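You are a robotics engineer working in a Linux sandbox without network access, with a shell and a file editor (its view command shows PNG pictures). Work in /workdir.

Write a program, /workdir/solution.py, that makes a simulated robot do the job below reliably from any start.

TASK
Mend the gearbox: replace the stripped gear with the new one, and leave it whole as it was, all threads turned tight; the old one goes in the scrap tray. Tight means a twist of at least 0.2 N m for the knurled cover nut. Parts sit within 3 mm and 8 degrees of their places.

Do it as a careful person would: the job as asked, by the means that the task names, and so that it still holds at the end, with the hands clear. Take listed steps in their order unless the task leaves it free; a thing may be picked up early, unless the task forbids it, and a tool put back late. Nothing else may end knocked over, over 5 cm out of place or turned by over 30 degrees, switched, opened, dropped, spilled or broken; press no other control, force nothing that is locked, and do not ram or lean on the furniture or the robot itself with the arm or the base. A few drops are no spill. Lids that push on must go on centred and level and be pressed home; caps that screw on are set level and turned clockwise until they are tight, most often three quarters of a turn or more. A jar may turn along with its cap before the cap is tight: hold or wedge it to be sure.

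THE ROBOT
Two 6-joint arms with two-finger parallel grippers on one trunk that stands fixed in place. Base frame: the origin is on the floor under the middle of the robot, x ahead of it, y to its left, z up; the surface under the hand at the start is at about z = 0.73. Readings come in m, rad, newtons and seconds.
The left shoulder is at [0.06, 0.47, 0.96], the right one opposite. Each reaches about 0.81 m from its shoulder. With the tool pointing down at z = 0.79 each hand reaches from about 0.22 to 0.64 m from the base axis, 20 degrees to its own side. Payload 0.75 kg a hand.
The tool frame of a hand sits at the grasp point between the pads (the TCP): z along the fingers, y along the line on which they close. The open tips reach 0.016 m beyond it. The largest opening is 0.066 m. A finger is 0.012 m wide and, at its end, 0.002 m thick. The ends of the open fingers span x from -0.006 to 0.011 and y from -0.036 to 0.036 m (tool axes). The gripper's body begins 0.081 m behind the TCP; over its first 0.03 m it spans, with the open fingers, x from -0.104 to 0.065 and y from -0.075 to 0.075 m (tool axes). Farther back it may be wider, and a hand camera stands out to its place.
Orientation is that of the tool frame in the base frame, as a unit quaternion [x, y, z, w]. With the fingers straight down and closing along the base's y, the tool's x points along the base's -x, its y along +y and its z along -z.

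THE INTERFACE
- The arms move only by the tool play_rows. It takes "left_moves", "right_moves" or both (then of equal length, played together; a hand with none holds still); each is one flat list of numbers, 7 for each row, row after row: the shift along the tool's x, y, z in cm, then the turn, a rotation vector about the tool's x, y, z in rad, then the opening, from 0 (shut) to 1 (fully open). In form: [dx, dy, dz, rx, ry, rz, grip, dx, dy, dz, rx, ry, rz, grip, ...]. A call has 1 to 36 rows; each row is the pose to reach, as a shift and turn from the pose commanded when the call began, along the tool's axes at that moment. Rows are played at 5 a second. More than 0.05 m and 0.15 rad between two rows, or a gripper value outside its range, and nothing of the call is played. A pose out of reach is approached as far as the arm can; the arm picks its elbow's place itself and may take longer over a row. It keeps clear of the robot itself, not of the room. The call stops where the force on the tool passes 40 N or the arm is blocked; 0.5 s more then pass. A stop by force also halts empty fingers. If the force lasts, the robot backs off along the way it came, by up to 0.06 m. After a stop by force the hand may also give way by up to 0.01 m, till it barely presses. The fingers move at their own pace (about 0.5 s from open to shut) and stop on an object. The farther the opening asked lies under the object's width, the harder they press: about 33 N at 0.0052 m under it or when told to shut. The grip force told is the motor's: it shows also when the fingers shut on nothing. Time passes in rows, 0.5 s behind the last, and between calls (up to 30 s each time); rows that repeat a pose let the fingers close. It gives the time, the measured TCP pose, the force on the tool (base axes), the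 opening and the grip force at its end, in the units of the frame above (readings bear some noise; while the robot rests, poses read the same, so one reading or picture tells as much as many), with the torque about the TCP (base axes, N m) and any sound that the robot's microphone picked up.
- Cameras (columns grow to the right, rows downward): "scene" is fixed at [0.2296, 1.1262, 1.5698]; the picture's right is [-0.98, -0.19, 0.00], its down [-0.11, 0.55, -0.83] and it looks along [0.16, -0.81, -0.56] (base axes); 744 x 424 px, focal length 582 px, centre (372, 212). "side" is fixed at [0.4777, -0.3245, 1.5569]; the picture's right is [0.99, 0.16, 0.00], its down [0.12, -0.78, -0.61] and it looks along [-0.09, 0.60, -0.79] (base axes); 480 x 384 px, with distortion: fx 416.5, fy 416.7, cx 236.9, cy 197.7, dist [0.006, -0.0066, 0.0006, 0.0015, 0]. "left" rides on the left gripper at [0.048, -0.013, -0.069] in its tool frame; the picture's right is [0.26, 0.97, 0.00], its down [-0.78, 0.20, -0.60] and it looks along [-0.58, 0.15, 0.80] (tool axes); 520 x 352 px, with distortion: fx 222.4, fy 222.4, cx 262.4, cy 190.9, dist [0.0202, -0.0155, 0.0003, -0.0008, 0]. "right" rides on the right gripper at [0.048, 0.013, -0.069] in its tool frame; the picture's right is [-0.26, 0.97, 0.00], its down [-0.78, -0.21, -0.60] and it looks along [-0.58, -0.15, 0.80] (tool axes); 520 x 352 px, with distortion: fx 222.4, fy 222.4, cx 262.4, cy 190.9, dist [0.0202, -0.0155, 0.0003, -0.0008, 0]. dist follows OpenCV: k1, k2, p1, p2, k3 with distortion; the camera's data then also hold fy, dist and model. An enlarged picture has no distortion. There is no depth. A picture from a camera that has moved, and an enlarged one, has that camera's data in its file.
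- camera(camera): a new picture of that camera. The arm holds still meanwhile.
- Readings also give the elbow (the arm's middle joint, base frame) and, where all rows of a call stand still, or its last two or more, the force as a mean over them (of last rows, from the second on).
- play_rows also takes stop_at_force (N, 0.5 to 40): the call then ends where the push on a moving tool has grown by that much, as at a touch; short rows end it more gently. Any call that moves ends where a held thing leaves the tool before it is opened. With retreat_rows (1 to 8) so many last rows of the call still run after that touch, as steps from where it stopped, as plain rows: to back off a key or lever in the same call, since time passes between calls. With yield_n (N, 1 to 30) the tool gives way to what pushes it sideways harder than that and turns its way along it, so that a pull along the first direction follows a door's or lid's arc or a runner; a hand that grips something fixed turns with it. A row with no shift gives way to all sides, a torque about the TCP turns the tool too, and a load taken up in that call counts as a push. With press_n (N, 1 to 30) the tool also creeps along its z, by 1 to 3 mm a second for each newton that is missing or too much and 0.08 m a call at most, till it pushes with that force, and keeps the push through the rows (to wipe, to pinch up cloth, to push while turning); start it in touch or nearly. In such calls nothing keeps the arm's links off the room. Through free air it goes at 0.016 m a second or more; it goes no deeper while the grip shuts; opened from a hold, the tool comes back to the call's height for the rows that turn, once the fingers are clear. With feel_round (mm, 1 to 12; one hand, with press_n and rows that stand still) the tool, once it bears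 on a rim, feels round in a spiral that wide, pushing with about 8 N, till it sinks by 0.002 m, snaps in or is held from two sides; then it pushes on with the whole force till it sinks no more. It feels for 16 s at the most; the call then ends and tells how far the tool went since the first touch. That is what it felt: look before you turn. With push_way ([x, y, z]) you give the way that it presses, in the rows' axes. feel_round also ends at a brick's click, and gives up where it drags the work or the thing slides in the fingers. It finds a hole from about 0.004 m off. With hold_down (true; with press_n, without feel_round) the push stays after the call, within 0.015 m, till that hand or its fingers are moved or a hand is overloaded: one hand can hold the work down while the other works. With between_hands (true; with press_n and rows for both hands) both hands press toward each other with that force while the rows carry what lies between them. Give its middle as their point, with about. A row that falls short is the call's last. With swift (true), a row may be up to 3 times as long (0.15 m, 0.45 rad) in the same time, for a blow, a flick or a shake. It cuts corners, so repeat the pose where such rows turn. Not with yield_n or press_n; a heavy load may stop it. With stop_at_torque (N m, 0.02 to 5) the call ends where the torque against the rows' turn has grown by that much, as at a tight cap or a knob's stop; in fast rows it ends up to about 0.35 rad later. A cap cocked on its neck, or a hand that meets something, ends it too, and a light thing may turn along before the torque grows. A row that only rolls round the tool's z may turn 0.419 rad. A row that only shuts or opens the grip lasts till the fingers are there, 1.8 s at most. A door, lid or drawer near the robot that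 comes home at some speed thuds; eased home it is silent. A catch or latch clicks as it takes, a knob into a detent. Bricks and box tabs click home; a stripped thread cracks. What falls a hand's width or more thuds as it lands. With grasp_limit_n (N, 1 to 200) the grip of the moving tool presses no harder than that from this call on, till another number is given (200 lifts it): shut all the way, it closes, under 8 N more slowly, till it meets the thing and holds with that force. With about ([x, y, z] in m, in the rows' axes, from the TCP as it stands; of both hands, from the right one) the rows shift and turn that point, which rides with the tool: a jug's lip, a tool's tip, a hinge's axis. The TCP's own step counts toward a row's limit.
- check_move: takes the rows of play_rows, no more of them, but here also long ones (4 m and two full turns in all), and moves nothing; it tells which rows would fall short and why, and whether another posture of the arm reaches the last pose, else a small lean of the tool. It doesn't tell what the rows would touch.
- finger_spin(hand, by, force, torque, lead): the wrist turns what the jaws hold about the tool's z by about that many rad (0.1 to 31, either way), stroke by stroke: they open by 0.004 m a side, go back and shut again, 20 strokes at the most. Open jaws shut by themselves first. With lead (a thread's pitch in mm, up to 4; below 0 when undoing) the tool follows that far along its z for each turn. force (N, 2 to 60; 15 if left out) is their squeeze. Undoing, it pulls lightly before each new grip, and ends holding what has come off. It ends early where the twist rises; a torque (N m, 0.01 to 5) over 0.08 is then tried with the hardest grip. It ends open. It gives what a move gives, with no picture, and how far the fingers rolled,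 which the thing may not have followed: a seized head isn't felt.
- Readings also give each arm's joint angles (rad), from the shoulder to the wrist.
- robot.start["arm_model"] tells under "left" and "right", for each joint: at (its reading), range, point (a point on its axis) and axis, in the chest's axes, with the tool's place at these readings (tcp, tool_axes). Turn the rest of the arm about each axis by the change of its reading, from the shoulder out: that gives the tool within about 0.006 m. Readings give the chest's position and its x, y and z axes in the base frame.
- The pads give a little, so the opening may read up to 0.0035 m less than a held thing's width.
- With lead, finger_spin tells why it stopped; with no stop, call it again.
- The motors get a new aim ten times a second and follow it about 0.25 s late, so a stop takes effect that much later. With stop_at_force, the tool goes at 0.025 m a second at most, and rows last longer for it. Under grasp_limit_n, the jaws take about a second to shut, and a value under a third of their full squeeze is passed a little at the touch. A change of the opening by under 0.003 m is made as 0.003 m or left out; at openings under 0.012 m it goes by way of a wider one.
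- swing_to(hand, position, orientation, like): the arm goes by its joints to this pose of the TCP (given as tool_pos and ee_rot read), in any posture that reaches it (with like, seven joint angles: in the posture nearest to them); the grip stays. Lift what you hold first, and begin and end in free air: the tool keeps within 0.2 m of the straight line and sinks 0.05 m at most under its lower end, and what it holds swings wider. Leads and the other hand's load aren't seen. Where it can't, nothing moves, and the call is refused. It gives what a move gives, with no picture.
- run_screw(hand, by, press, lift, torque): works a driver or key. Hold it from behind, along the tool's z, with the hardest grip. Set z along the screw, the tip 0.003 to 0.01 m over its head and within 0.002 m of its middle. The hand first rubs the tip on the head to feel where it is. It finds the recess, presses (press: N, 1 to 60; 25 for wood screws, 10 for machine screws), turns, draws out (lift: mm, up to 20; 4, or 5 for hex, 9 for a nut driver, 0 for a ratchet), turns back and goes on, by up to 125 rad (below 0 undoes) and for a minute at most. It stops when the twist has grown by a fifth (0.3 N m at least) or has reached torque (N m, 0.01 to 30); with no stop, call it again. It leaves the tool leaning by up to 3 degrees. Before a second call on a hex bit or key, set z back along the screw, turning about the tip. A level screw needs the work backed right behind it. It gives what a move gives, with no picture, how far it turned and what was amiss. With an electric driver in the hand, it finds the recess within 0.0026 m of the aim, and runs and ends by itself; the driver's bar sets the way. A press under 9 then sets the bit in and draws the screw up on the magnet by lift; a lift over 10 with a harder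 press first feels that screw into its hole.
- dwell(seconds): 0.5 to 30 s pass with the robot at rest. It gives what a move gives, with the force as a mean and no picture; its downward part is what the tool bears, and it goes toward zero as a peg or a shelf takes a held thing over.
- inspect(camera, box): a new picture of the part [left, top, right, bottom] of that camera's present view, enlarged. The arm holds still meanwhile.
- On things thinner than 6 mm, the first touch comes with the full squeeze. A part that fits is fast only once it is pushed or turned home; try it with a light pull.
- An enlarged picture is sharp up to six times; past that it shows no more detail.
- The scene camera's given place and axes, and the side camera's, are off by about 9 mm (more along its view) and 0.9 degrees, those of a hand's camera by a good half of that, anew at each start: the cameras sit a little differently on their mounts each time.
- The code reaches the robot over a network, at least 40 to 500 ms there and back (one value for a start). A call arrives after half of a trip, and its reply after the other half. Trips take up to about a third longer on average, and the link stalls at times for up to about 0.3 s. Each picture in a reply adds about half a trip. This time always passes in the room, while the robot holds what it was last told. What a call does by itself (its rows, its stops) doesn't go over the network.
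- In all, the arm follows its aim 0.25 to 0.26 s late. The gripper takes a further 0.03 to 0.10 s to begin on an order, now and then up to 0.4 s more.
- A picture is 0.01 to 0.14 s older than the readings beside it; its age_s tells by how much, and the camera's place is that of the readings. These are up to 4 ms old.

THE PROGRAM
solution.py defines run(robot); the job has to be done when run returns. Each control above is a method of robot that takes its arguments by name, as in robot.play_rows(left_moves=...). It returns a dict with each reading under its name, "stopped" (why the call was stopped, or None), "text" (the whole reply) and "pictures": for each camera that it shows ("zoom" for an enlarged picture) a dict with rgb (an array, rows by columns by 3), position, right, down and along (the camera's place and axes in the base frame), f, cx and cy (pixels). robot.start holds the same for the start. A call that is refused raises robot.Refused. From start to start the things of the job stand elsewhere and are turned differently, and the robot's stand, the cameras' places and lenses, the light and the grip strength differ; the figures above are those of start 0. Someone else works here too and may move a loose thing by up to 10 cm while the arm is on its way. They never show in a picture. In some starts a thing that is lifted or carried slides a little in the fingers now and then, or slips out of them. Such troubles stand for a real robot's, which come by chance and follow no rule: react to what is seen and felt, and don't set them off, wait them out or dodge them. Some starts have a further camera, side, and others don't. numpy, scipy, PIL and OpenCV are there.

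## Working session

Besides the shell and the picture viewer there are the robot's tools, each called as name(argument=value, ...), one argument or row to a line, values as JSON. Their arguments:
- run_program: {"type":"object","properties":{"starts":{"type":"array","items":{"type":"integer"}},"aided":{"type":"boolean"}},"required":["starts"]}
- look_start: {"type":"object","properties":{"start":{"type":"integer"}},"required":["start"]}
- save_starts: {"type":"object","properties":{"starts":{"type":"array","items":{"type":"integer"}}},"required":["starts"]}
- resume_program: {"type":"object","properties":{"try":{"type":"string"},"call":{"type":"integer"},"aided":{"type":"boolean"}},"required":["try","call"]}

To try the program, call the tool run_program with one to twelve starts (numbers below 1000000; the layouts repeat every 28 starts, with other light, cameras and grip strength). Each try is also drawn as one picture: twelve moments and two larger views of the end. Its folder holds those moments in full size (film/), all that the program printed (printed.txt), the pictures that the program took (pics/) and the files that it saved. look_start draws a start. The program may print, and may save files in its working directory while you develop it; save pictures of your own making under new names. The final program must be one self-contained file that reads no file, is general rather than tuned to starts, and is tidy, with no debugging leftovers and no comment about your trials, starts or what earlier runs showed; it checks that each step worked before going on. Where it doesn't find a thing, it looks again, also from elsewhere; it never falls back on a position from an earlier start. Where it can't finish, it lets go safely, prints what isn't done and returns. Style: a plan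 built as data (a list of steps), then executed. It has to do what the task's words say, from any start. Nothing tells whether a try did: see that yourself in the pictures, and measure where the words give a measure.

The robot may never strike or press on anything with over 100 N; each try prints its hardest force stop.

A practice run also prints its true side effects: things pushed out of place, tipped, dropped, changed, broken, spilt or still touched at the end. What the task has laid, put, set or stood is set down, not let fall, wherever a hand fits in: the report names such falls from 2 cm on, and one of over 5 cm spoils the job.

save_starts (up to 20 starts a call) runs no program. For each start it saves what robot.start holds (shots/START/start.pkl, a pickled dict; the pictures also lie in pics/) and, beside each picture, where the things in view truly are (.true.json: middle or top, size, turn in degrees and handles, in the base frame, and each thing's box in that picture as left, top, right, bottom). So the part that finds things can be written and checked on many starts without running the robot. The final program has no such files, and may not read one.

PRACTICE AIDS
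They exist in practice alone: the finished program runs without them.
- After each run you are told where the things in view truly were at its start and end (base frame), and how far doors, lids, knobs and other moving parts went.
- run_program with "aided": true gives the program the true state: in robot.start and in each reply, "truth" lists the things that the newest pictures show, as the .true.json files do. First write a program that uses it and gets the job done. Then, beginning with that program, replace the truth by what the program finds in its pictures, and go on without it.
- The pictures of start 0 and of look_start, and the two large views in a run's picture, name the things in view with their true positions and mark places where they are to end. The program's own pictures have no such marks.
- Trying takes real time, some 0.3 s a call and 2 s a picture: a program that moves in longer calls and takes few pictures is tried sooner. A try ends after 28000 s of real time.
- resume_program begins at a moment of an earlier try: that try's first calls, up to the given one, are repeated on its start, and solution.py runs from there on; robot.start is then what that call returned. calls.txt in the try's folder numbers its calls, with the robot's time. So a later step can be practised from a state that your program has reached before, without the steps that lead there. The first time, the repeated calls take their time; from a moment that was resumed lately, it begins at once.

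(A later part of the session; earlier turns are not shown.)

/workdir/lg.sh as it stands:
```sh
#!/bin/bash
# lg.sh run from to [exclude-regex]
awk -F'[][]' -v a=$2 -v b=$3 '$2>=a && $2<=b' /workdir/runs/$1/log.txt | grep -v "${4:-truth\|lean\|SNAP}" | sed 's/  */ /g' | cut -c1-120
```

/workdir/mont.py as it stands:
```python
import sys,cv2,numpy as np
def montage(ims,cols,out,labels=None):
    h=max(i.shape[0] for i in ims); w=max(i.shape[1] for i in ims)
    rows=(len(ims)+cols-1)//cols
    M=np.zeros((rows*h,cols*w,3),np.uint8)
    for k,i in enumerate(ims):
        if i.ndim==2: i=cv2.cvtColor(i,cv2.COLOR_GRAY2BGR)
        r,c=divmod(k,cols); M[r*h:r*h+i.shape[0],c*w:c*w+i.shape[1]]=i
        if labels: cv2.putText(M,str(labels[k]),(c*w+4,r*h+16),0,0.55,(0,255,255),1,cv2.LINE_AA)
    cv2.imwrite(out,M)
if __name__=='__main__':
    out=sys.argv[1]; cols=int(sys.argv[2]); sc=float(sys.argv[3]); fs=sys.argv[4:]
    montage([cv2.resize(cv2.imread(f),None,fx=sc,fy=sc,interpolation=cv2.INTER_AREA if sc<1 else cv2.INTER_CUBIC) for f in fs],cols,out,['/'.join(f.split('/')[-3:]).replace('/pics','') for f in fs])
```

run_program(
  starts=[93,96,102,103,104,105,106,107,108,109,110,111],
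  aided=true,
)

```text
start 93: the program ran to its end; ended at 1045 s after 540 calls; force stops 0; side effects: none; picture: runs/027_start93/film.png
truly, at the start (base frame, m): gearbox housing middle [0.382, 0.111, 0.783], turned -44.0 degrees; gear cover middle [0.382, 0.111, 0.81], turned -44.0 degrees; motor pinion middle [0.356, 0.136, 0.792], turned -44.0 degrees; new gear middle [0.365, -0.045, 0.755], turned 47.0 degrees; output gear middle [0.408, 0.086, 0.792], turned -44.0 degrees; knurled cover nut middle [0.382, 0.111, 0.821], turned -44.0 degrees; stripped gear middle [0.382, 0.111, 0.792], turned -44.0 degrees; scrap top [0.431, -0.168, 0.746], turned -90.0 degrees; scrap tray middle [0.431, -0.168, 0.753], turned -90.0 degrees; grey project board middle [0.423, 0.082, 0.736], turned -90.0 degrees
truly, at the end (base frame, m): gearbox housing middle [0.383, 0.113, 0.783], turned -42.0 degrees; gear cover middle [0.382, 0.113, 0.81], turned -42.0 degrees; motor pinion middle [0.356, 0.137, 0.792], turned -42.0 degrees; new gear middle [0.383, 0.113, 0.792], turned 108.0 degrees; output gear middle [0.409, 0.089, 0.792], turned -27.0 degrees; knurled cover nut middle [0.383, 0.113, 0.821], turned -123.0 degrees; stripped gear middle [0.429, -0.163, 0.759], turned 7.0 degrees; scrap top [0.431, -0.168, 0.746], turned -90.0 degrees; servo horn pack middle [0.47, 0.57, 0.738], turned -12.0 degrees; scrap tray middle [0.431, -0.168, 0.753], turned -90.0 degrees; brown mailer right inner wall middle [0.397, 0.666, 0.731], turned to 0.0 degrees (shut 90.0, open 0.0); brown mailer right wall top middle [0.397, 0.7, 0.731], turned to 0.0 degrees (shut 90.0, open 0.0)
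truly, parts that move: brown mailer right inner wall turns from 90 (shut) to 0 (open) degrees: 0 at the start, 0 to 0 on the way, 0 at the end; brown mailer right wall top turns from 90 (shut) to 0 (open) degrees: 0 at the start, 0 to 0 on the way, 0 at the end; brown mailer right outer wall turns from 90 (shut) to 0 (open) degrees: -0 at the start, -0 to -0 on the way, -0 at the end; brown mailer right back ear turns from 90 (shut) to 0 (open) degrees: 0 at the start, 0 to 0 on the way, 0 at the end
[540] The gearbox is mended.

start 96: the program ran to its end; ended at 948 s after 510 calls; force stops 0; side effects: none; picture: runs/027_start96/film.png
truly, at the start (base frame, m): gearbox housing middle [0.329, 0.242, 0.783], turned -86.0 degrees; gear cover middle [0.329, 0.242, 0.81], turned -86.0 degrees; motor pinion middle [0.327, 0.278, 0.792], turned -86.0 degrees; new gear middle [0.322, 0.055, 0.755], turned -55.0 degrees; output gear middle [0.332, 0.206, 0.792], turned -86.0 degrees; knurled cover nut middle [0.329, 0.242, 0.821], turned -86.0 degrees; stripped gear middle [0.329, 0.242, 0.792], turned -86.0 degrees; scrap top [0.355, -0.079, 0.746], turned -90.0 degrees; scrap tray middle [0.355, -0.079, 0.753], turned -90.0 degrees; grey project board middle [0.343, 0.171, 0.736], turned -90.0 degrees; servo horn pack middle [0.37, 0.62, 0.738], turned -12.0 degrees; gearbox leaflet middle [0.641, 0.075, 0.863], turned -93.0 degrees; boxed gyro board middle [0.45, 0.685, 0.738], turned -96.0 degrees; brown mailer right inner wall middle [0.297, 0.716, 0.731], turned to 0.0 degrees (shut 90.0, open 0.0); brown mailer right wall top middle [0.297, 0.75, 0.731], turned to 0.0 degrees (shut 90.0, open 0.0); brown mailer right outer wall middle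 [0.297, 0.785, 0.731], turned to -0.0 degrees (shut 90.0, open 0.0)
truly, at the end (base frame, m): gearbox housing middle [0.329, 0.241, 0.783], turned -86.0 degrees; gear cover middle [0.329, 0.241, 0.81], turned -87.0 degrees; motor pinion middle [0.327, 0.277, 0.792], turned -86.0 degrees; new gear middle [0.329, 0.241, 0.792], turned -44.0 degrees; output gear middle [0.332, 0.205, 0.792], turned -76.0 degrees; knurled cover nut middle [0.329, 0.241, 0.821], turned -74.0 degrees; stripped gear middle [0.353, -0.082, 0.759], turned 33.0 degrees; scrap top [0.355, -0.08, 0.746], turned -90.0 degrees; servo horn pack middle [0.37, 0.62, 0.738], turned -12.0 degrees; red plug middle [0.484, -0.56, 0.735], turned 90.0 degrees; grey project board middle [0.343, 0.171, 0.736], turned -90.0 degrees; yellow plug middle [0.476, -0.616, 0.735], turned 90.0 degrees; brown mailer right inner wall middle [0.297, 0.716, 0.731], turned to 0.0 degrees (shut 90.0, open 0.0); boxed gyro board middle [0.45, 0.685, 0.738], turned -96.0 degrees; blue plug middle [0.468, -0.672, 0.735], turned 90.0 degrees
truly, parts that move: brown mailer right inner wall turns from 90 (shut) to 0 (open) degrees: 0 at the start, 0 to 0 on the way, 0 at the end; brown mailer right wall top turns from 90 (shut) to 0 (open) degrees: 0 at the start, 0 to 0 on the way, 0 at the end; brown mailer right outer wall turns from 90 (shut) to 0 (open) degrees: -0 at the start, -0 to -0 on the way, -0 at the end; brown mailer right back ear turns from 90 (shut) to 0 (open) degrees: 0 at the start, 0 to 0 on the way, 0 at the end; brown mailer right lid wing turns from 90 (shut) to 0 (open) degrees: 0 at the start, 0 to 0 on the way, 0 at the end; brown mailer right front ear turns from 90 (shut) to 0 (open) degrees: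 -0 at the start, -0 to -0 on the way, -0 at the end
[336] Trouble: the housing is not where it was
[510] The gearbox is mended.

start 102: the program ran to its end; ended at 1057 s after 611 calls; force stops 0; side effects: none; picture: runs/027_start102/film.png
truly, at the start (base frame, m): gearbox housing middle [0.421, 0.267, 0.783], turned -128.0 degrees; gear cover middle [0.421, 0.267, 0.81], turned -128.0 degrees; motor pinion middle [0.443, 0.295, 0.792], turned -128.0 degrees; new gear middle [0.449, 0.059, 0.755], turned 15.0 degrees; output gear middle [0.398, 0.239, 0.792], turned -128.0 degrees; knurled cover nut middle [0.421, 0.267, 0.821], turned -128.0 degrees; stripped gear middle [0.421, 0.267, 0.792], turned -128.0 degrees; scrap top [0.354, 0.038, 0.746], turned -3.0 degrees; scrap tray middle [0.354, 0.038, 0.753], turned -3.0 degrees; grey project board middle [0.385, 0.164, 0.736], turned -92.0 degrees; servo horn pack middle [0.42, 0.62, 0.738], turned -12.0 degrees; brown mailer right inner wall middle [0.347, 0.716, 0.731], turned to 0.0 degrees (shut 90.0, open 0.0); boxed gyro board middle [0.5, 0.685, 0.738], turned -96.0 degrees; brown mailer right wall top middle [0.347, 0.75, 0.731], turned to 0.0 degrees (shut 90.0, open 0.0)
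truly, at the end (base frame, m): gearbox housing middle [0.421, 0.267, 0.783], turned -128.0 degrees; gear cover middle [0.389, 0.426, 0.746], turned 179.0 degrees; motor pinion middle [0.443, 0.295, 0.792], turned -128.0 degrees; new gear middle [0.454, 0.218, 0.77], turned -98.0 degrees; output gear middle [0.304, 0.307, 0.755], turned -115.0 degrees; knurled cover nut middle [0.299, 0.146, 0.749], turned -136.0 degrees; stripped gear middle [0.357, 0.037, 0.759], turned -145.0 degrees; scrap top [0.354, 0.038, 0.746], turned -3.0 degrees; servo horn pack middle [0.42, 0.62, 0.738], turned -12.0 degrees; grey project board middle [0.385, 0.164, 0.736], turned -92.0 degrees; red plug middle [0.534, -0.56, 0.735], turned 90.0 degrees; brown mailer right inner wall middle [0.347, 0.716, 0.731], turned to 0.0 degrees (shut 90.0, open 0.0); yellow plug middle [0.526, -0.616, 0.735], turned 90.0 degrees
truly, parts that move: brown mailer right inner wall turns from 90 (shut) to 0 (open) degrees: 0 at the start, 0 to 0 on the way, 0 at the end; brown mailer right wall top turns from 90 (shut) to 0 (open) degrees: 0 at the start, 0 to 0 on the way, 0 at the end; brown mailer right outer wall turns from 90 (shut) to 0 (open) degrees: -0 at the start, -0 to -0 on the way, -0 at the end; brown mailer right back ear turns from 90 (shut) to 0 (open) degrees: 0 at the start, 0 to 0 on the way, 0 at the end; brown mailer right front ear turns from 90 (shut) to 0 (open) degrees: -0 at the start, -0 to -0 on the way, -0 at the end
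[240] Trouble: the new gear is not where it was
[259] Trouble: the left hand stopped: stopped in row 30 (left hand): the held thing left the tool; the commanded pos
[320] Trouble: not found: new gear
[378] Trouble: not found: new gear
[440] Trouble: not found: new gear
[495] Trouble: not found: new gear
[552] Trouble: not found: new gear
[609] Trouble: not found: new gear
[609] Gave up (not found: new gear). Not done: fit the new gear; fit the output gear; fit the cover; fit the nut; tu

start 103: the program ran to its end; ended at 1376 s after 780 calls; force stops 0; side effects: none; picture: runs/027_start103/film.png
truly, at the start (base frame, m): gearbox housing middle [0.377, 0.237, 0.783], turned -111.0 degrees; gear cover middle [0.377, 0.237, 0.81], turned -111.0 degrees; motor pinion middle [0.39, 0.271, 0.792], turned -111.0 degrees; new gear middle [0.39, 0.032, 0.755], turned 110.0 degrees; output gear middle [0.364, 0.204, 0.792], turned -111.0 degrees; knurled cover nut middle [0.377, 0.237, 0.821], turned -111.0 degrees; stripped gear middle [0.377, 0.237, 0.792], turned -111.0 degrees; scrap top [0.362, -0.1, 0.746], turned -88.0 degrees; scrap tray middle [0.362, -0.1, 0.753], turned -88.0 degrees; grey project board middle [0.342, 0.149, 0.736], turned -88.0 degrees; servo horn pack middle [0.37, 0.62, 0.738], turned -12.0 degrees; gearbox leaflet middle [0.669, 0.175, 0.863], turned -89.0 degrees; boxed gyro board middle [0.45, 0.685, 0.738], turned -96.0 degrees; brown mailer right inner wall middle [0.297, 0.716, 0.731], turned to 0.0 degrees (shut 90.0, open 0.0)
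truly, at the end (base frame, m): gearbox housing middle [0.377, 0.236, 0.783], turned -112.0 degrees; gear cover middle [0.377, 0.236, 0.81], turned -112.0 degrees; motor pinion middle [0.39, 0.269, 0.792], turned -127.0 degrees; new gear middle [0.377, 0.236, 0.792], turned 166.0 degrees; output gear middle [0.363, 0.203, 0.792], turned -87.0 degrees; knurled cover nut middle [0.377, 0.236, 0.821], turned -133.0 degrees; stripped gear middle [0.36, -0.105, 0.759], turned 14.0 degrees; scrap top [0.362, -0.101, 0.746], turned -88.0 degrees; servo horn pack middle [0.37, 0.62, 0.738], turned -12.0 degrees; red plug middle [0.484, -0.56, 0.735], turned 90.0 degrees; grey project board middle [0.342, 0.149, 0.736], turned -88.0 degrees; yellow plug middle [0.476, -0.616, 0.735], turned 90.0 degrees; brown mailer right inner wall middle [0.297, 0.716, 0.731], turned to 0.0 degrees (shut 90.0, open 0.0); boxed gyro board middle [0.45, 0.685, 0.738], turned -96.0 degrees; scrap tray middle [0.362, -0.101, 0.753], turned -88.0 degrees
truly, parts that move: brown mailer right inner wall turns from 90 (shut) to 0 (open) degrees: 0 at the start, 0 to 0 on the way, 0 at the end; brown mailer right wall top turns from 90 (shut) to 0 (open) degrees: 0 at the start, 0 to 0 on the way, 0 at the end; brown mailer right outer wall turns from 90 (shut) to 0 (open) degrees: -0 at the start, -0 to -0 on the way, -0 at the end; brown mailer right back ear turns from 90 (shut) to 0 (open) degrees: 0 at the start, 0 to 0 on the way, 0 at the end
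[486] Trouble: the left hand stopped: out of reach
[524] Trouble: the left hand stopped: out of reach
[564] Trouble: the left hand stopped: out of reach
[606] Trouble: the left hand stopped: out of reach
[648] Trouble: the left hand stopped: out of reach
[690] Trouble: the left hand stopped: out of reach
[733] Trouble: the left hand stopped: out of reach
[776] Trouble: the left hand stopped: out of reach
[776] Gave up (the left hand stopped: out of reach). Not done: turn the nut tight

start 104: the program ran to its end; ended at 1217 s after 560 calls; force stops 0; side effects: none; picture: runs/027_start104/film.png
truly, at the start (base frame, m): gearbox housing middle [0.351, 0.11, 0.783], turned -130.0 degrees; gear cover middle [0.351, 0.11, 0.81], turned -130.0 degrees; motor pinion middle [0.374, 0.138, 0.792], turned -130.0 degrees; new gear middle [0.407, -0.018, 0.755], turned 77.0 degrees; output gear middle [0.328, 0.083, 0.792], turned -130.0 degrees; knurled cover nut middle [0.351, 0.11, 0.821], turned -130.0 degrees; stripped gear middle [0.351, 0.11, 0.792], turned -130.0 degrees; scrap top [0.441, -0.127, 0.746], turned -91.0 degrees; scrap tray middle [0.441, -0.127, 0.753], turned -91.0 degrees; grey project board middle [0.388, 0.023, 0.736], turned -90.0 degrees
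truly, at the end (base frame, m): gearbox housing middle [0.352, 0.11, 0.783], turned -130.0 degrees; gear cover middle [0.351, 0.11, 0.81], turned -130.0 degrees; motor pinion middle [0.375, 0.137, 0.792], turned -130.0 degrees; new gear middle [0.351, 0.11, 0.792], turned -146.0 degrees; output gear middle [0.328, 0.083, 0.792], turned -153.0 degrees; knurled cover nut middle [0.352, 0.11, 0.821], turned -127.0 degrees; stripped gear middle [0.443, -0.127, 0.759], turned -114.0 degrees; scrap top [0.441, -0.127, 0.746], turned -91.0 degrees; servo horn pack middle [0.42, 0.52, 0.738], turned -12.0 degrees; brown mailer right inner wall middle [0.347, 0.616, 0.731], turned to 0.0 degrees (shut 90.0, open 0.0); brown mailer right wall top middle [0.347, 0.65, 0.731], turned to 0.0 degrees (shut 90.0, open 0.0); boxed gyro board middle [0.5, 0.585, 0.738], turned -96.0 degrees; brown mailer right outer wall middle [0.347, 0.685, 0.731], turned to -0.0 degrees (shut 90.0, open 0.0); brown mailer right front ear middle [0.26, 0.695, 0.731], turned to -0.0 degrees (shut 90.0, open 0.0); brown mailer right back ear middle [0.434, 0.695, 0.731], turned to 0.0 degrees (shut 90.0, open 0.0)
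truly, parts that move: brown mailer right inner wall turns from 90 (shut) to 0 (open) degrees: 0 at the start, 0 to 0 on the way, 0 at the end; brown mailer right wall top turns from 90 (shut) to 0 (open) degrees: 0 at the start, 0 to 0 on the way, 0 at the end; brown mailer right outer wall turns from 90 (shut) to 0 (open) degrees: -0 at the start, -0 to -0 on the way, -0 at the end; brown mailer right front ear turns from 90 (shut) to 0 (open) degrees: -0 at the start, -0 to -0 on the way, -0 at the end; brown mailer right back ear turns from 90 (shut) to 0 (open) degrees: 0 at the start, 0 to 0 on the way, 0 at the end
[138] Trouble: the left hand stopped: stopped in row 8 (left hand): the held thing left the tool; the commanded pose
[560] The gearbox is mended.

start 105: the program ran to its end; ended at 1203 s after 589 calls; force stops 0; side effects: none; picture: runs/027_start105/film.png
truly, at the start (base frame, m): gearbox housing middle [0.368, 0.136, 0.783], turned -98.0 degrees; gear cover middle [0.368, 0.136, 0.81], turned -98.0 degrees; motor pinion middle [0.373, 0.171, 0.792], turned -98.0 degrees; new gear middle [0.356, -0.063, 0.755], turned 133.0 degrees; output gear middle [0.362, 0.1, 0.792], turned -98.0 degrees; knurled cover nut middle [0.368, 0.136, 0.821], turned -98.0 degrees; stripped gear middle [0.368, 0.136, 0.792], turned -98.0 degrees; scrap top [0.378, -0.243, 0.746], turned -91.0 degrees; grey project board middle [0.371, 0.007, 0.736], turned -91.0 degrees; scrap tray middle [0.378, -0.243, 0.753], turned -91.0 degrees; servo horn pack middle [0.42, 0.52, 0.738], turned -12.0 degrees; gearbox leaflet middle [0.698, 0.103, 0.863], turned -104.0 degrees
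truly, at the end (base frame, m): gearbox housing middle [0.368, 0.134, 0.783], turned -99.0 degrees; gear cover middle [0.368, 0.134, 0.81], turned -99.0 degrees; motor pinion middle [0.374, 0.17, 0.792], turned -104.0 degrees; new gear middle [0.368, 0.134, 0.792], turned -156.0 degrees; output gear middle [0.362, 0.099, 0.792], turned -71.0 degrees; knurled cover nut middle [0.368, 0.134, 0.821], turned -88.0 degrees; stripped gear middle [0.375, -0.247, 0.759], turned -176.0 degrees; scrap top [0.379, -0.243, 0.746], turned -91.0 degrees; servo horn pack middle [0.42, 0.52, 0.738], turned -12.0 degrees; scrap tray middle [0.379, -0.243, 0.753], turned -91.0 degrees; brown mailer right inner wall middle [0.347, 0.616, 0.731], turned to 0.0 degrees (shut 90.0, open 0.0); brown mailer right wall top middle [0.347, 0.65, 0.731], turned to 0.0 degrees (shut 90.0, open 0.0); boxed gyro board middle [0.5, 0.585, 0.738], turned -96.0 degrees; brown mailer right outer wall middle [0.347, 0.685, 0.731], turned to -0.0 degrees (shut 90.0, open 0.0); brown mailer right front ear middle [0.26, 0.695, 0.731], turned to -0.0 degrees (shut 90.0, open 0.0); brown mailer right back ear middle [0.434, 0.695, 0.731], turned to 0.0 degrees (shut 90.0, open 0.0)
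truly, parts that move: brown mailer right inner wall turns from 90 (shut) to 0 (open) degrees: 0 at the start, 0 to 0 on the way, 0 at the end; brown mailer right wall top turns from 90 (shut) to 0 (open) degrees: 0 at the start, 0 to 0 on the way, 0 at the end; brown mailer right outer wall turns from 90 (shut) to 0 (open) degrees: -0 at the start, -0 to -0 on the way, -0 at the end; brown mailer right front ear turns from 90 (shut) to 0 (open) degrees: -0 at the start, -0 to -0 on the way, -0 at the end; brown mailer right back ear turns from 90 (shut) to 0 (open) degrees: 0 at the start, 0 to 0 on the way, 0 at the end
[589] The gearbox is mended.

start 106: the program ran to its end; ended at 967 s after 510 calls; force stops 0; side effects: none; picture: runs/027_start106/film.png
truly, at the start (base frame, m): gearbox housing middle [0.402, 0.206, 0.783], turned -89.0 degrees; gear cover middle [0.402, 0.206, 0.81], turned -89.0 degrees; motor pinion middle [0.401, 0.242, 0.792], turned -89.0 degrees; new gear middle [0.382, 0.05, 0.755], turned 79.0 degrees; output gear middle [0.403, 0.17, 0.792], turned -89.0 degrees; knurled cover nut middle [0.402, 0.206, 0.821], turned -89.0 degrees; stripped gear middle [0.402, 0.206, 0.792], turned -89.0 degrees; scrap top [0.33, -0.125, 0.746], turned -92.0 degrees; scrap tray middle [0.33, -0.125, 0.753], turned -92.0 degrees; grey project board middle [0.327, 0.125, 0.736], turned -92.0 degrees; gearbox leaflet middle [0.676, 0.183, 0.863], turned -81.0 degrees
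truly, at the end (base frame, m): gearbox housing middle [0.402, 0.204, 0.783], turned -90.0 degrees; gear cover middle [0.403, 0.204, 0.81], turned -90.0 degrees; motor pinion middle [0.402, 0.24, 0.792], turned -86.0 degrees; new gear middle [0.402, 0.204, 0.792], turned 102.0 degrees; output gear middle [0.402, 0.168, 0.792], turned -109.0 degrees; knurled cover nut middle [0.402, 0.204, 0.821], turned -92.0 degrees; stripped gear middle [0.327, -0.127, 0.759], turned -150.0 degrees; scrap top [0.33, -0.126, 0.746], turned -92.0 degrees; servo horn pack middle [0.37, 0.62, 0.738], turned -12.0 degrees; red plug middle [0.484, -0.56, 0.735], turned 90.0 degrees; yellow plug middle [0.476, -0.616, 0.735], turned 90.0 degrees; scrap tray middle [0.33, -0.126, 0.753], turned -92.0 degrees; brown mailer right inner wall middle [0.297, 0.716, 0.731], turned to 0.0 degrees (shut 90.0, open 0.0); grey project board middle [0.328, 0.124, 0.736], turned -92.0 degrees; boxed gyro board middle [0.45, 0.685, 0.738], turned -96.0 degrees; blue plug middle [0.467, -0.672, 0.735], turned 90.0 degrees
truly, parts that move: brown mailer right inner wall turns from 90 (shut) to 0 (open) degrees: 0 at the start, 0 to 0 on the way, 0 at the end; brown mailer right wall top turns from 90 (shut) to 0 (open) degrees: 0 at the start, 0 to 0 on the way, 0 at the end; brown mailer right outer wall turns from 90 (shut) to 0 (open) degrees: -0 at the start, -0 to -0 on the way, -0 at the end
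[510] The gearbox is mended.

start 107: the program ran to its end; ended at 1115 s after 526 calls; force stops 0; side effects: none; picture: runs/027_start107/film.png
truly, at the start (base frame, m): gearbox housing middle [0.336, 0.202, 0.783], turned -93.0 degrees; gear cover middle [0.336, 0.202, 0.81], turned -93.0 degrees; motor pinion middle [0.338, 0.238, 0.792], turned -93.0 degrees; new gear middle [0.415, 0.002, 0.755], turned -114.0 degrees; output gear middle [0.334, 0.166, 0.792], turned -93.0 degrees; knurled cover nut middle [0.336, 0.202, 0.821], turned -93.0 degrees; stripped gear middle [0.336, 0.202, 0.792], turned -93.0 degrees; scrap top [0.367, -0.138, 0.746], turned -86.0 degrees; grey project board middle [0.341, 0.111, 0.736], turned -86.0 degrees; scrap tray middle [0.367, -0.138, 0.753], turned -86.0 degrees; gearbox leaflet middle [0.659, 0.066, 0.863], turned -91.0 degrees; servo horn pack middle [0.37, 0.57, 0.738], turned -12.0 degrees
truly, at the end (base frame, m): gearbox housing middle [0.337, 0.201, 0.783], turned -93.0 degrees; gear cover middle [0.337, 0.201, 0.81], turned -93.0 degrees; motor pinion middle [0.339, 0.237, 0.792], turned -67.0 degrees; new gear middle [0.337, 0.201, 0.792], turned -64.0 degrees; output gear middle [0.335, 0.165, 0.792], turned -91.0 degrees; knurled cover nut middle [0.337, 0.201, 0.821], turned -70.0 degrees; stripped gear middle [0.371, -0.135, 0.759], turned 12.0 degrees; scrap top [0.367, -0.138, 0.746], turned -87.0 degrees; servo horn pack middle [0.37, 0.57, 0.738], turned -12.0 degrees; brown mailer right inner wall middle [0.297, 0.666, 0.731], turned to 0.0 degrees (shut 90.0, open 0.0); boxed gyro board middle [0.45, 0.635, 0.738], turned -96.0 degrees; red plug middle [0.484,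 -0.61, 0.735], turned 90.0 degrees; brown mailer right wall top middle [0.297, 0.7, 0.731], turned to 0.0 degrees (shut 90.0, open 0.0); scrap tray middle [0.367, -0.138, 0.753], turned -87.0 degrees; grey project board middle [0.342, 0.111, 0.736], turned -87.0 degrees; brown mailer right outer wall middle [0.297, 0.735, 0.731], turned to -0.0 degrees (shut 90.0, open 0.0)
truly, parts that move: brown mailer right inner wall turns from 90 (shut) to 0 (open) degrees: 0 at the start, 0 to 0 on the way, 0 at the end; brown mailer right wall top turns from 90 (shut) to 0 (open) degrees: 0 at the start, 0 to 0 on the way, 0 at the end; brown mailer right outer wall turns from 90 (shut) to 0 (open) degrees: -0 at the start, -0 to -0 on the way, -0 at the end; brown mailer right back ear turns from 90 (shut) to 0 (open) degrees: 0 at the start, 0 to 0 on the way, 0 at the end; brown mailer right lid wing turns from 90 (shut) to 0 (open) degrees: 0 at the start, 0 to 0 on the way, 0 at the end
[526] The gearbox is mended.

start 108: the program ran to its end; ended at 1040 s after 540 calls; force stops 0; side effects: none; picture: runs/027_start108/film.png
truly, at the start (base frame, m): gearbox housing middle [0.384, 0.082, 0.783], turned -125.0 degrees; gear cover middle [0.384, 0.082, 0.81], turned -125.0 degrees; motor pinion middle [0.405, 0.112, 0.792], turned -125.0 degrees; new gear middle [0.33, -0.059, 0.755], turned 69.0 degrees; output gear middle [0.363, 0.053, 0.792], turned -125.0 degrees; knurled cover nut middle [0.384, 0.082, 0.821], turned -125.0 degrees; stripped gear middle [0.384, 0.082, 0.792], turned -125.0 degrees; scrap top [0.364, -0.233, 0.746], turned -89.0 degrees; scrap tray middle [0.364, -0.233, 0.753], turned -89.0 degrees; grey project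 board middle [0.349, 0.017, 0.736], turned -89.0 degrees
truly, at the end (base frame, m): gearbox housing middle [0.384, 0.082, 0.783], turned -126.0 degrees; gear cover middle [0.384, 0.081, 0.81], turned -126.0 degrees; motor pinion middle [0.405, 0.111, 0.792], turned -128.0 degrees; new gear middle [0.384, 0.081, 0.792], turned 72.0 degrees; output gear middle [0.363, 0.052, 0.792], turned -136.0 degrees; knurled cover nut middle [0.384, 0.082, 0.821], turned -136.0 degrees; stripped gear middle [0.362, -0.236, 0.759], turned -52.0 degrees; scrap top [0.364, -0.233, 0.746], turned -89.0 degrees; servo horn pack middle [0.37, 0.52, 0.738], turned -12.0 degrees; scrap tray middle [0.364, -0.233, 0.753], turned -89.0 degrees; brown mailer right inner wall middle [0.297, 0.616, 0.731], turned to 0.0 degrees (shut 90.0, open 0.0); brown mailer right wall top middle [0.297, 0.65, 0.731], turned to 0.0 degrees (shut 90.0, open 0.0); boxed gyro board middle [0.45, 0.585, 0.738], turned -96.0 degrees; brown mailer right outer wall middle [0.297, 0.685, 0.731], turned to -0.0 degrees (shut 90.0, open 0.0); brown mailer right front ear middle [0.21, 0.695, 0.731], turned to -0.0 degrees (shut 90.0, open 0.0); brown mailer right back ear middle [0.384, 0.695, 0.731], turned to 0.0 degrees (shut 90.0, open 0.0)
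truly, parts that move: brown mailer right inner wall turns from 90 (shut) to 0 (open) degrees: 0 at the start, 0 to 0 on the way, 0 at the end; brown mailer right wall top turns from 90 (shut) to 0 (open) degrees: 0 at the start, 0 to 0 on the way, 0 at the end; brown mailer right outer wall turns from 90 (shut) to 0 (open) degrees: -0 at the start, -0 to -0 on the way, -0 at the end; brown mailer right front ear turns from 90 (shut) to 0 (open) degrees: -0 at the start, -0 to -0 on the way, -0 at the end; brown mailer right back ear turns from 90 (shut) to 0 (open) degrees: 0 at the start, 0 to 0 on the way, 0 at the end
[540] The gearbox is mended.

start 109: the program ran to its end; ended at 1004 s after 549 calls; force stops 0; side effects: none; picture: runs/027_start109/film.png
truly, at the start (base frame, m): gearbox housing middle [0.337, 0.173, 0.783], turned -137.0 degrees; gear cover middle [0.337, 0.173, 0.81], turned -137.0 degrees; motor pinion middle [0.363, 0.198, 0.792], turned -137.0 degrees; new gear middle [0.306, -0.049, 0.755], turned -147.0 degrees; output gear middle [0.31, 0.149, 0.792], turned -137.0 degrees; knurled cover nut middle [0.337, 0.173, 0.821], turned -137.0 degrees; stripped gear middle [0.337, 0.173, 0.792], turned -137.0 degrees; scrap top [0.33, -0.177, 0.746], turned -94.0 degrees; grey project board middle [0.338, 0.073, 0.736], turned -94.0 degrees; scrap tray middle [0.33, -0.177, 0.753], turned -94.0 degrees; gearbox leaflet middle [0.661, 0.018, 0.863], turned -85.0 degrees; servo horn pack middle [0.37, 0.57, 0.738], turned -12.0 degrees; boxed gyro board middle [0.45, 0.635, 0.738], turned -96.0 degrees
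truly, at the end (base frame, m): gearbox housing middle [0.337, 0.174, 0.783], turned -138.0 degrees; gear cover middle [0.337, 0.173, 0.81], turned -137.0 degrees; motor pinion middle [0.364, 0.198, 0.792], turned -132.0 degrees; new gear middle [0.337, 0.173, 0.792], turned -111.0 degrees; output gear middle [0.31, 0.149, 0.792], turned 14.0 degrees; knurled cover nut middle [0.337, 0.174, 0.821], turned 177.0 degrees; stripped gear middle [0.329, -0.171, 0.759], turned -116.0 degrees; scrap top [0.33, -0.177, 0.746], turned -94.0 degrees; servo horn pack middle [0.37, 0.57, 0.738], turned -12.0 degrees; scrap tray middle [0.33, -0.177, 0.753], turned -94.0 degrees; brown mailer right inner wall middle [0.297, 0.666, 0.731], turned to 0.0 degrees (shut 90.0, open 0.0); boxed gyro board middle [0.45, 0.635, 0.738], turned -96.0 degrees; red plug middle [0.484, -0.61, 0.735], turned 90.0 degrees; brown mailer right wall top middle [0.297, 0.7, 0.731], turned to 0.0 degrees (shut 90.0, open 0.0); yellow plug middle [0.476, -0.666, 0.735], turned 90.0 degrees; brown mailer right outer wall middle [0.297, 0.735, 0.731], turned to -0.0 degrees (shut 90.0, open 0.0)
truly, parts that move: brown mailer right inner wall turns from 90 (shut) to 0 (open) degrees: 0 at the start, 0 to 0 on the way, 0 at the end; brown mailer right wall top turns from 90 (shut) to 0 (open) degrees: 0 at the start, 0 to 0 on the way, 0 at the end; brown mailer right outer wall turns from 90 (shut) to 0 (open) degrees: -0 at the start, -0 to -0 on the way, -0 at the end; brown mailer right front ear turns from 90 (shut) to 0 (open) degrees: -0 at the start, -0 to -0 on the way, -0 at the end
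[549] The gearbox is mended.

start 110: the program ran to its end; ended at 1254 s after 801 calls; force stops 0; side effects: kd cover on the floor; picture: runs/027_start110/film.png
truly, at the start (base frame, m): gearbox housing middle [0.391, 0.01, 0.783], turned -104.0 degrees; gear cover middle [0.391, 0.01, 0.81], turned -104.0 degrees; motor pinion middle [0.4, 0.045, 0.792], turned -104.0 degrees; new gear middle [0.49, -0.116, 0.755], turned 103.0 degrees; output gear middle [0.383, -0.025, 0.792], turned -104.0 degrees; knurled cover nut middle [0.391, 0.01, 0.821], turned -104.0 degrees; stripped gear middle [0.391, 0.01, 0.792], turned -104.0 degrees; scrap top [0.531, -0.003, 0.746], turned 48.0 degrees; grey project board middle [0.48, 0.006, 0.736], turned -87.0 degrees; scrap tray middle [0.531, -0.003, 0.753], turned 48.0 degrees
truly, at the end (base frame, m): gearbox housing middle [0.391, 0.01, 0.783], turned -104.0 degrees; gear cover middle [0.362, -0.119, 0.004], turned 47.0 degrees; motor pinion middle [0.4, 0.045, 0.792], turned -108.0 degrees; new gear middle [0.392, 0.01, 0.792], turned 48.0 degrees; output gear middle [0.383, -0.025, 0.792], turned -120.0 degrees; knurled cover nut middle [0.452, 0.249, 0.749], turned -45.0 degrees; stripped gear middle [0.529, -0.004, 0.759], turned -33.0 degrees; scrap top [0.531, -0.003, 0.746], turned 48.0 degrees; servo horn pack middle [0.52, 0.52, 0.738], turned -12.0 degrees; brown mailer right inner wall middle [0.447, 0.616, 0.731], turned to 0.0 degrees (shut 90.0, open 0.0); brown mailer right wall top middle [0.447, 0.65, 0.731], turned to 0.0 degrees (shut 90.0, open 0.0); brown mailer right front ear middle [0.36, 0.695, 0.731], turned to -0.0 degrees (shut 90.0, open 0.0); brown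 mailer right outer wall middle [0.447, 0.685, 0.731], turned to -0.0 degrees (shut 90.0, open 0.0)
truly, parts that move: brown mailer right inner wall turns from 90 (shut) to 0 (open) degrees: 0 at the start, 0 to 0 on the way, 0 at the end; brown mailer right wall top turns from 90 (shut) to 0 (open) degrees: 0 at the start, 0 to 0 on the way, 0 at the end; brown mailer right front ear turns from 90 (shut) to 0 (open) degrees: -0 at the start, -0 to -0 on the way, -0 at the end; brown mailer right outer wall turns from 90 (shut) to 0 (open) degrees: -0 at the start, -0 to -0 on the way, -0 at the end
[194] Trouble: the left hand stopped: stopped in row 1 (left hand): the held thing left the tool; the commanded pose
[300] Trouble: the new gear is not where it was
[401] Trouble: the housing is not where it was
[414] Trouble: the housing is not where it was
[440] Trouble: not found: housing
[454] Trouble: the housing is not where it was
[457] Trouble: the left hand stopped: stopped in row 7 (left hand): the held thing left the tool; the commanded pose
[574] Trouble: not found: cover
[687] Trouble: not found: cover
[799] Trouble: not found: cover
[799] Gave up (not found: cover). Not done: fit the cover; fit the nut; turn the nut tight

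start 111: the program ran to its end; ended at 1237 s after 575 calls; force stops 0; side effects: none; picture: runs/027_start111/film.png
truly, at the start (base frame, m): gearbox housing middle [0.42, 0.089, 0.783], turned -130.0 degrees; gear cover middle [0.42, 0.089, 0.81], turned -130.0 degrees; motor pinion middle [0.443, 0.117, 0.792], turned -130.0 degrees; new gear middle [0.43, -0.086, 0.755], turned 51.0 degrees; output gear middle [0.397, 0.061, 0.792], turned -130.0 degrees; knurled cover nut middle [0.42, 0.089, 0.821], turned -130.0 degrees; stripped gear middle [0.42, 0.089, 0.792], turned -130.0 degrees; scrap top [0.454, -0.2, 0.746], turned -166.0 degrees; scrap tray middle [0.454, -0.2, 0.753], turned -166.0 degrees; grey project board middle [0.442, 0.001, 0.736], turned -89.0 degrees
truly, at the end (base frame, m): gearbox housing middle [0.42, 0.089, 0.783], turned -130.0 degrees; gear cover middle [0.42, 0.089, 0.81], turned -130.0 degrees; motor pinion middle [0.444, 0.116, 0.792], turned -132.0 degrees; new gear middle [0.42, 0.089, 0.792], turned -8.0 degrees; output gear middle [0.397, 0.061, 0.792], turned -101.0 degrees; knurled cover nut middle [0.42, 0.089, 0.821], turned 180.0 degrees; stripped gear middle [0.456, -0.199, 0.759], turned -69.0 degrees; scrap top [0.454, -0.201, 0.746], turned -166.0 degrees; servo horn pack middle [0.47, 0.47, 0.738], turned -12.0 degrees; brown mailer right inner wall middle [0.397, 0.566, 0.731], turned to 0.0 degrees (shut 90.0, open 0.0); brown mailer right wall top middle [0.397, 0.6, 0.731], turned to 0.0 degrees (shut 90.0, open 0.0); brown mailer right front ear middle [0.31, 0.645, 0.731], turned to -0.0 degrees (shut 90.0, open 0.0); brown mailer right outer wall middle [0.397, 0.635,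 0.731], turned to -0.0 degrees (shut 90.0, open 0.0); scrap tray middle [0.454, -0.201, 0.753], turned -166.0 degrees; boxed gyro board middle [0.55, 0.535, 0.738], turned -96.0 degrees; brown mailer right back ear middle [0.484, 0.645, 0.731], turned to 0.0 degrees (shut 90.0, open 0.0)
truly, parts that move: brown mailer right inner wall turns from 90 (shut) to 0 (open) degrees: 0 at the start, 0 to 0 on the way, 0 at the end; brown mailer right wall top turns from 90 (shut) to 0 (open) degrees: 0 at the start, 0 to 0 on the way, 0 at the end; brown mailer right front ear turns from 90 (shut) to 0 (open) degrees: -0 at the start, -0 to -0 on the way, -0 at the end; brown mailer right outer wall turns from 90 (shut) to 0 (open) degrees: -0 at the start, -0 to -0 on the way, -0 at the end; brown mailer right back ear turns from 90 (shut) to 0 (open) degrees: 0 at the start, 0 to 0 on the way, 0 at the end; brown mailer right lid wing turns from 90 (shut) to 0 (open) degrees: 0 at the start, 0 to 0 on the way, 0 at the end
[359] Trouble: the left hand stopped: stopped in row 7 (left hand): the held thing left the tool; the commanded pose
[575] The gearbox is mended.
```

```bash
cd /workdir && ./lg.sh 027_start103 470 487 | tail -22; grep -h '!!' runs/027_start103/log.txt | head -2 | cut -c1-600; echo; ./lg.sh 027_start102 250 262 | tail -14; echo; ./lg.sh 027_start96 330 345; 
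```

```text
[471] fit nut q=0.90 [377. 238.2 813.7] yaw -76.9 tilt 0.1
[472] twist 0.045 tz 0.13 bear (0,) push -6.6 roll 0.58 gap 37.3
[473] twist 0.045 tz 0.09 bear (0,) push -4.6 roll 0.54 gap 37.3
[474] twist 0.045 tz -0.04 bear (0,) push -3.2 roll 0.49 gap 37.3
[475] twist 0.045 tz 0.05 bear (0,) push -4.6 roll 0.45 gap 37.3
[478] settled [-0.5 0.7 -1. ]
[479] closed 24.4 at [ 3.4 0.2 21.2] tiltxy [-0.1 -0. ]
[480] twist 0.045 tz 0.2 bear (2.5,) push 0.0 roll 0.43 gap 24.4
[481] twist 0.045 tz 0.23 bear (4.0,) push 5.0 roll 0.38 gap 24.4
[482] twist 0.045 tz 0.26 bear (4.0,) push 2.0 roll 0.35 gap 24.4
[483] twist 0.045 tz 0.4 bear (5.5,) push 7.7 roll 0.31 gap 24.4
[484] twist 0.045 tz 0.4 bear (5.5,) push 7.2 roll 0.26 gap 24.4
[485] twist 0.045 tz 0.54 bear (5.5,) push 2.6 roll 0.24 gap 24.4
[485] felt 0.06 [0.14 0.17 0.2 0.34 0.34 0.48]
[486] !! {'left hand out of reach, approached as far as the arm can': "row 1 (row 1: the arm can't take that pose from t
[486] PRINT Trouble: the left hand stopped: out of reach
[468] !! {'stopped': 'stopped in row 5 (left hand): the torque grew by the amount asked; the commanded pose is now the measured one', 'stopped in row 5 (left hand)': 'the torque grew by the amount asked; the commanded pose is now the measured one'}
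[486] !! {'left hand out of reach, approached as far as the arm can': "row 1 (row 1: the arm can't take that pose from this posture; short by 0.0 m and 0.07 rad)"}

[251] settled [-0.4 -0.3 -0.5]
[253] settled [ 0.3 -0.7 0.9]
[254] closed 13.3 at [-4.3 0.7 39.1] tiltxy [10.3 -0.1]
[255] carry z 10.0 err [-0.2 0.4 -1.5] tilt 0.2 gap 13.3
[256] carry z 20.0 err [-0.7 1.1 -4.8] tilt 0.3 gap 13.3
[257] fit new gear q=0.84 [489.4 27.4 757.3] yaw 13.4 tilt 0.2
[257] grip [-4. 0.2 39. ] tiltxy [10.1 -0.2]
[257] STOP seat [421.6 267.1 779. ] yaw -128.7 tilt 0.0
[259] !! {'stopped': 'stopped in row 30 (left hand): the held thing left the tool; the commanded pose is now the measure
[259] PRINT Trouble: the left hand stopped: stopped in row 30 (left hand): the held thing left the tool; the commanded p

[330] carry z 10.0 err [ 0.5 -0.2 -1.6] tilt 0.0 gap 37.1
[331] carry z 20.0 err [-1. 0.6 -2.9] tilt 0.1 gap 37.1
[332] fit cover q=0.87 [440.4 84.2 759.4] yaw 90.6 tilt 0.1
[332] grip [ 2.7 0.1 16.6] tiltxy [-0.2 0.1]
[332] STOP seat [327.9 244.3 806. ] yaw -84.2 tilt 0.0
[336] fit housing q=0.47 [329.2 244.5 740.1] yaw -84.5 tilt 1.3
[336] PRINT Trouble: the housing is not where it was
[340] fit wide q=0.00 [0. 0. 0.] yaw 0.0 tilt 0.0
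[342] fit wide q=0.00 [0. 0. 0.] yaw 0.0 tilt 0.0
[344] fit wide q=0.00 [0. 0. 0.] yaw 0.0 tilt 0.0
[345] fit housing q=0.20 [428.1 -29.4 743.2] yaw 89.9 tilt 3.3
```

```bash
cd /workdir && ./lg.sh 027_start110 388 460 | grep -v "fit wide" | cut -c1-110 | head -60
```

```text
[388] settled [-0.7 -0.1 0.4]
[390] settled [ 0.5 -0.6 -0.2]
[391] closed 37.1 at [ 2.1 0.5 17.2] tiltxy [ 0.2 -0.1]
[392] carry z 10.0 err [-0. 0.3 -1. ] tilt 0.2 gap 37.1
[393] carry z 20.0 err [-1.6 1.7 -2.6] tilt 0.4 gap 37.1
[394] fit cover q=0.80 [406.8 175.6 759.1] yaw 153.2 tilt 1.7
[394] grip [ 1.7 0.2 17.5] tiltxy [ 0.7 -1.7]
[394] STOP seat [392.3 12.3 806. ] yaw -108.3 tilt 0.0
[397] fit housing q=0.52 [385.7 4.3 743.2] yaw -102.9 tilt 0.7
[398] carry z 94.4 err [ 0.3 0. -1.7] tilt 0.3 gap 37.1
[399] fit cover q=0.40 [387.4 4.4 831.9] yaw -102.7 tilt 3.9
[400] fit cover q=0.60 [387.4 4. 829.5] yaw -102.8 tilt 1.4
[400] grip [ 1.8 0.2 22.8] tiltxy [ 0.2 -0.7]
[401] fit housing q=0.46 [387.6 4. 742. ] yaw -102.7 tilt 0.0
[401] PRINT Trouble: the housing is not where it was
[408] fit housing q=0.78 [386.3 6.1 737.6] yaw -103.0 tilt 0.4
[408] STOP seat [388.3 6. 806. ] yaw -103.0 tilt 0.0
[411] fit housing q=0.52 [388. 3.8 746. ] yaw -103.0 tilt 0.3
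[412] carry z 94.4 err [-0. -0.4 -2.4] tilt 0.3 gap 37.1
[413] fit cover q=0.68 [387.6 4. 833.8] yaw -103.1 tilt 0.4
[413] grip [ 1.7 0.1 22.9] tiltxy [ 0.4 -0.7]
[414] fit housing q=0.45 [387.7 4.5 741.8] yaw -102.8 tilt 0.1
[414] PRINT Trouble: the housing is not where it was
[421] fit housing q=0.25 [306.8 36.7 740.3] yaw 90.7 tilt 0.8
[422] fit housing q=0.24 [225.7 297.7 751.1] yaw 91.4 tilt 1.8
[425] fit housing q=0.24 [489.2 2.1 739. ] yaw 138.4 tilt 0.4
[426] fit housing q=0.18 [293. 366.4 744.8] yaw 90.4 tilt 1.8
[427] fit housing q=0.42 [ 605. -303.6 742.4] yaw 1.1 tilt 0.2
[432] fit housing q=0.17 [319.3 180.3 742.7] yaw 92.5 tilt 0.3
[435] fit housing q=0.23 [344.3 55.4 736.2] yaw -102.8 tilt 0.6
[436] fit housing q=0.51 [248.6 134.1 742.2] yaw 91.1 tilt 0.2
[437] fit housing q=0.23 [269. 212.9 742. ] yaw 94.4 tilt 0.0
[440] fit housing q=0.26 [680.1 -55.6 741.9] yaw 96.8 tilt 0.1
[440] PRINT Trouble: not found: housing
[444] fit housing q=0.74 [384.3 7.1 739.7] yaw 76.7 tilt 0.7
[447] fit housing q=0.25 [309.1 35.7 743.6] yaw 91.0 tilt 0.6
[448] fit housing q=0.79 [390.3 3. 741.7] yaw -103.0 tilt 0.6
[448] STOP seat [388.6 4.9 806. ] yaw -103.0 tilt 0.0
[451] fit housing q=0.53 [387.4 4. 745. ] yaw -102.9 tilt 0.3
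[452] carry z 94.4 err [0.4 0.7 0.7] tilt 0.1 gap 37.1
[453] fit cover q=0.68 [387.5 5.2 837. ] yaw -103.0 tilt 0.3
[453] grip [ 1.5 0.1 23. ] tiltxy [ 0.3 -0.5]
[454] fit housing q=0.44 [387.8 4. 741.8] yaw -102.7 tilt 0.0
[454] PRINT Trouble: the housing is not where it was
[457] !! {'stopped': 'stopped in row 7 (left hand): the held thing left the tool; the commanded pose is now th
[457] PRINT Trouble: the left hand stopped: stopped in row 7 (left hand): the held thing left the tool; the co
```

```bash
cd /workdir && python3 mont.py v/a.png 3 0.62 runs/027_start110/fit_397_housing.jpg runs/027_start110/fit_401_housing.jpg runs/027_start110/fit_454_housing.jpg runs/027_start96/fit_336_housing.jpg runs/027_start110/fit_436_housing.jpg runs/027_start110/fit_427_housing.jpg; grep -h "fit housing" runs/02[367]_start*/log.txt | sed 's/.*q=\([0-9.]*\).*/\1/' | sort -n | awk '{c[int($1*20)]++} END{for(k=0;k<21;k++) if(c[k]) printf "%.2f:%d ", k/20, c[k]; print ""}'; ./lg.sh 027_start110 454 470 "lean" | head -30
```

```text
0.00:1 0.10:1 0.15:5 0.20:6 0.25:16 0.30:4 0.35:4 0.40:6 0.45:5 0.50:9 0.55:20 0.60:93 0.65:214 0.70:417 0.75:437 0.80:212 0.85:16 
[454] fit housing q=0.44 [387.8 4. 741.8] yaw -102.7 tilt 0.0
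[454] PRINT Trouble: the housing is not where it was
[454] truth gearbox housing [0.391, 0.01, 0.783] -104.0 0 [0.742, 0.824]
[454] truth gear cover [0.391, 0.011, 0.842] -104.0 0 [0.838, 0.847]
[454] truth new gear [0.392, 0.01, 0.792] 48.0 0 [0.779, 0.805]
[454] truth output gear [0.383, -0.025, 0.792] -120.0 0 [0.779, 0.805]
[454] truth knurled cover nut [0.452, 0.249, 0.749] -45.0 0 [0.742, 0.757]
[454] truth stripped gear [0.529, -0.004, 0.759] -33.0 0 [0.746, 0.772]
[454] truth scrap tray [0.531, -0.003, 0.753] 48.0 0 [0.742, 0.764]
[454] truth gearbox leaflet [0.786, -0.011, 0.863] -85.0 0 [0.73, 0.995]
[457] !! {'stopped': 'stopped in row 7 (left hand): the held thing left the tool; the commanded pose is now the measured
[457] PRINT Trouble: the left hand stopped: stopped in row 7 (left hand): the held thing left the tool; the commanded po
[457] truth gearbox housing [0.391, 0.01, 0.783] -104.0 0 [0.742, 0.824]
[457] truth gear cover [0.362, -0.119, 0.004] 47.0 0 [0.0, 0.008]
[457] truth new gear [0.392, 0.01, 0.792] 48.0 0 [0.779, 0.805]
[457] truth output gear [0.383, -0.025, 0.792] -120.0 0 [0.779, 0.805]
[457] truth knurled cover nut [0.452, 0.249, 0.749] -45.0 0 [0.742, 0.757]
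[457] truth stripped gear [0.529, -0.004, 0.759] -33.0 0 [0.746, 0.772]
[457] truth scrap tray [0.531, -0.003, 0.753] 48.0 0 [0.742, 0.764]
[457] truth gearbox leaflet [0.786, -0.011, 0.863] -85.0 0 [0.73, 0.995]
[463] fit housing q=0.73 [388.4 4.5 741.1] yaw -102.6 tilt 0.3
[464] fit cover q=0.25 [387.3 5.1 805.4] yaw -105.5 tilt 1.4
[466] fit wide q=0.00 [0. 0. 0.] yaw 0.0 tilt 0.0
[467] fit housing q=0.72 [383.6 6.1 740.1] yaw 76.8 tilt 0.6
[468] fit cover q=0.27 [293.9 -77.8 742. ] yaw 90.6 tilt 0.0
[469] fit cover q=0.28 [417.8 0.5 741.9] yaw 76.6 tilt 0.0
[470] fit cover q=0.14 [604.3 -21.5 742. ] yaw 94.0 tilt 0.0
```

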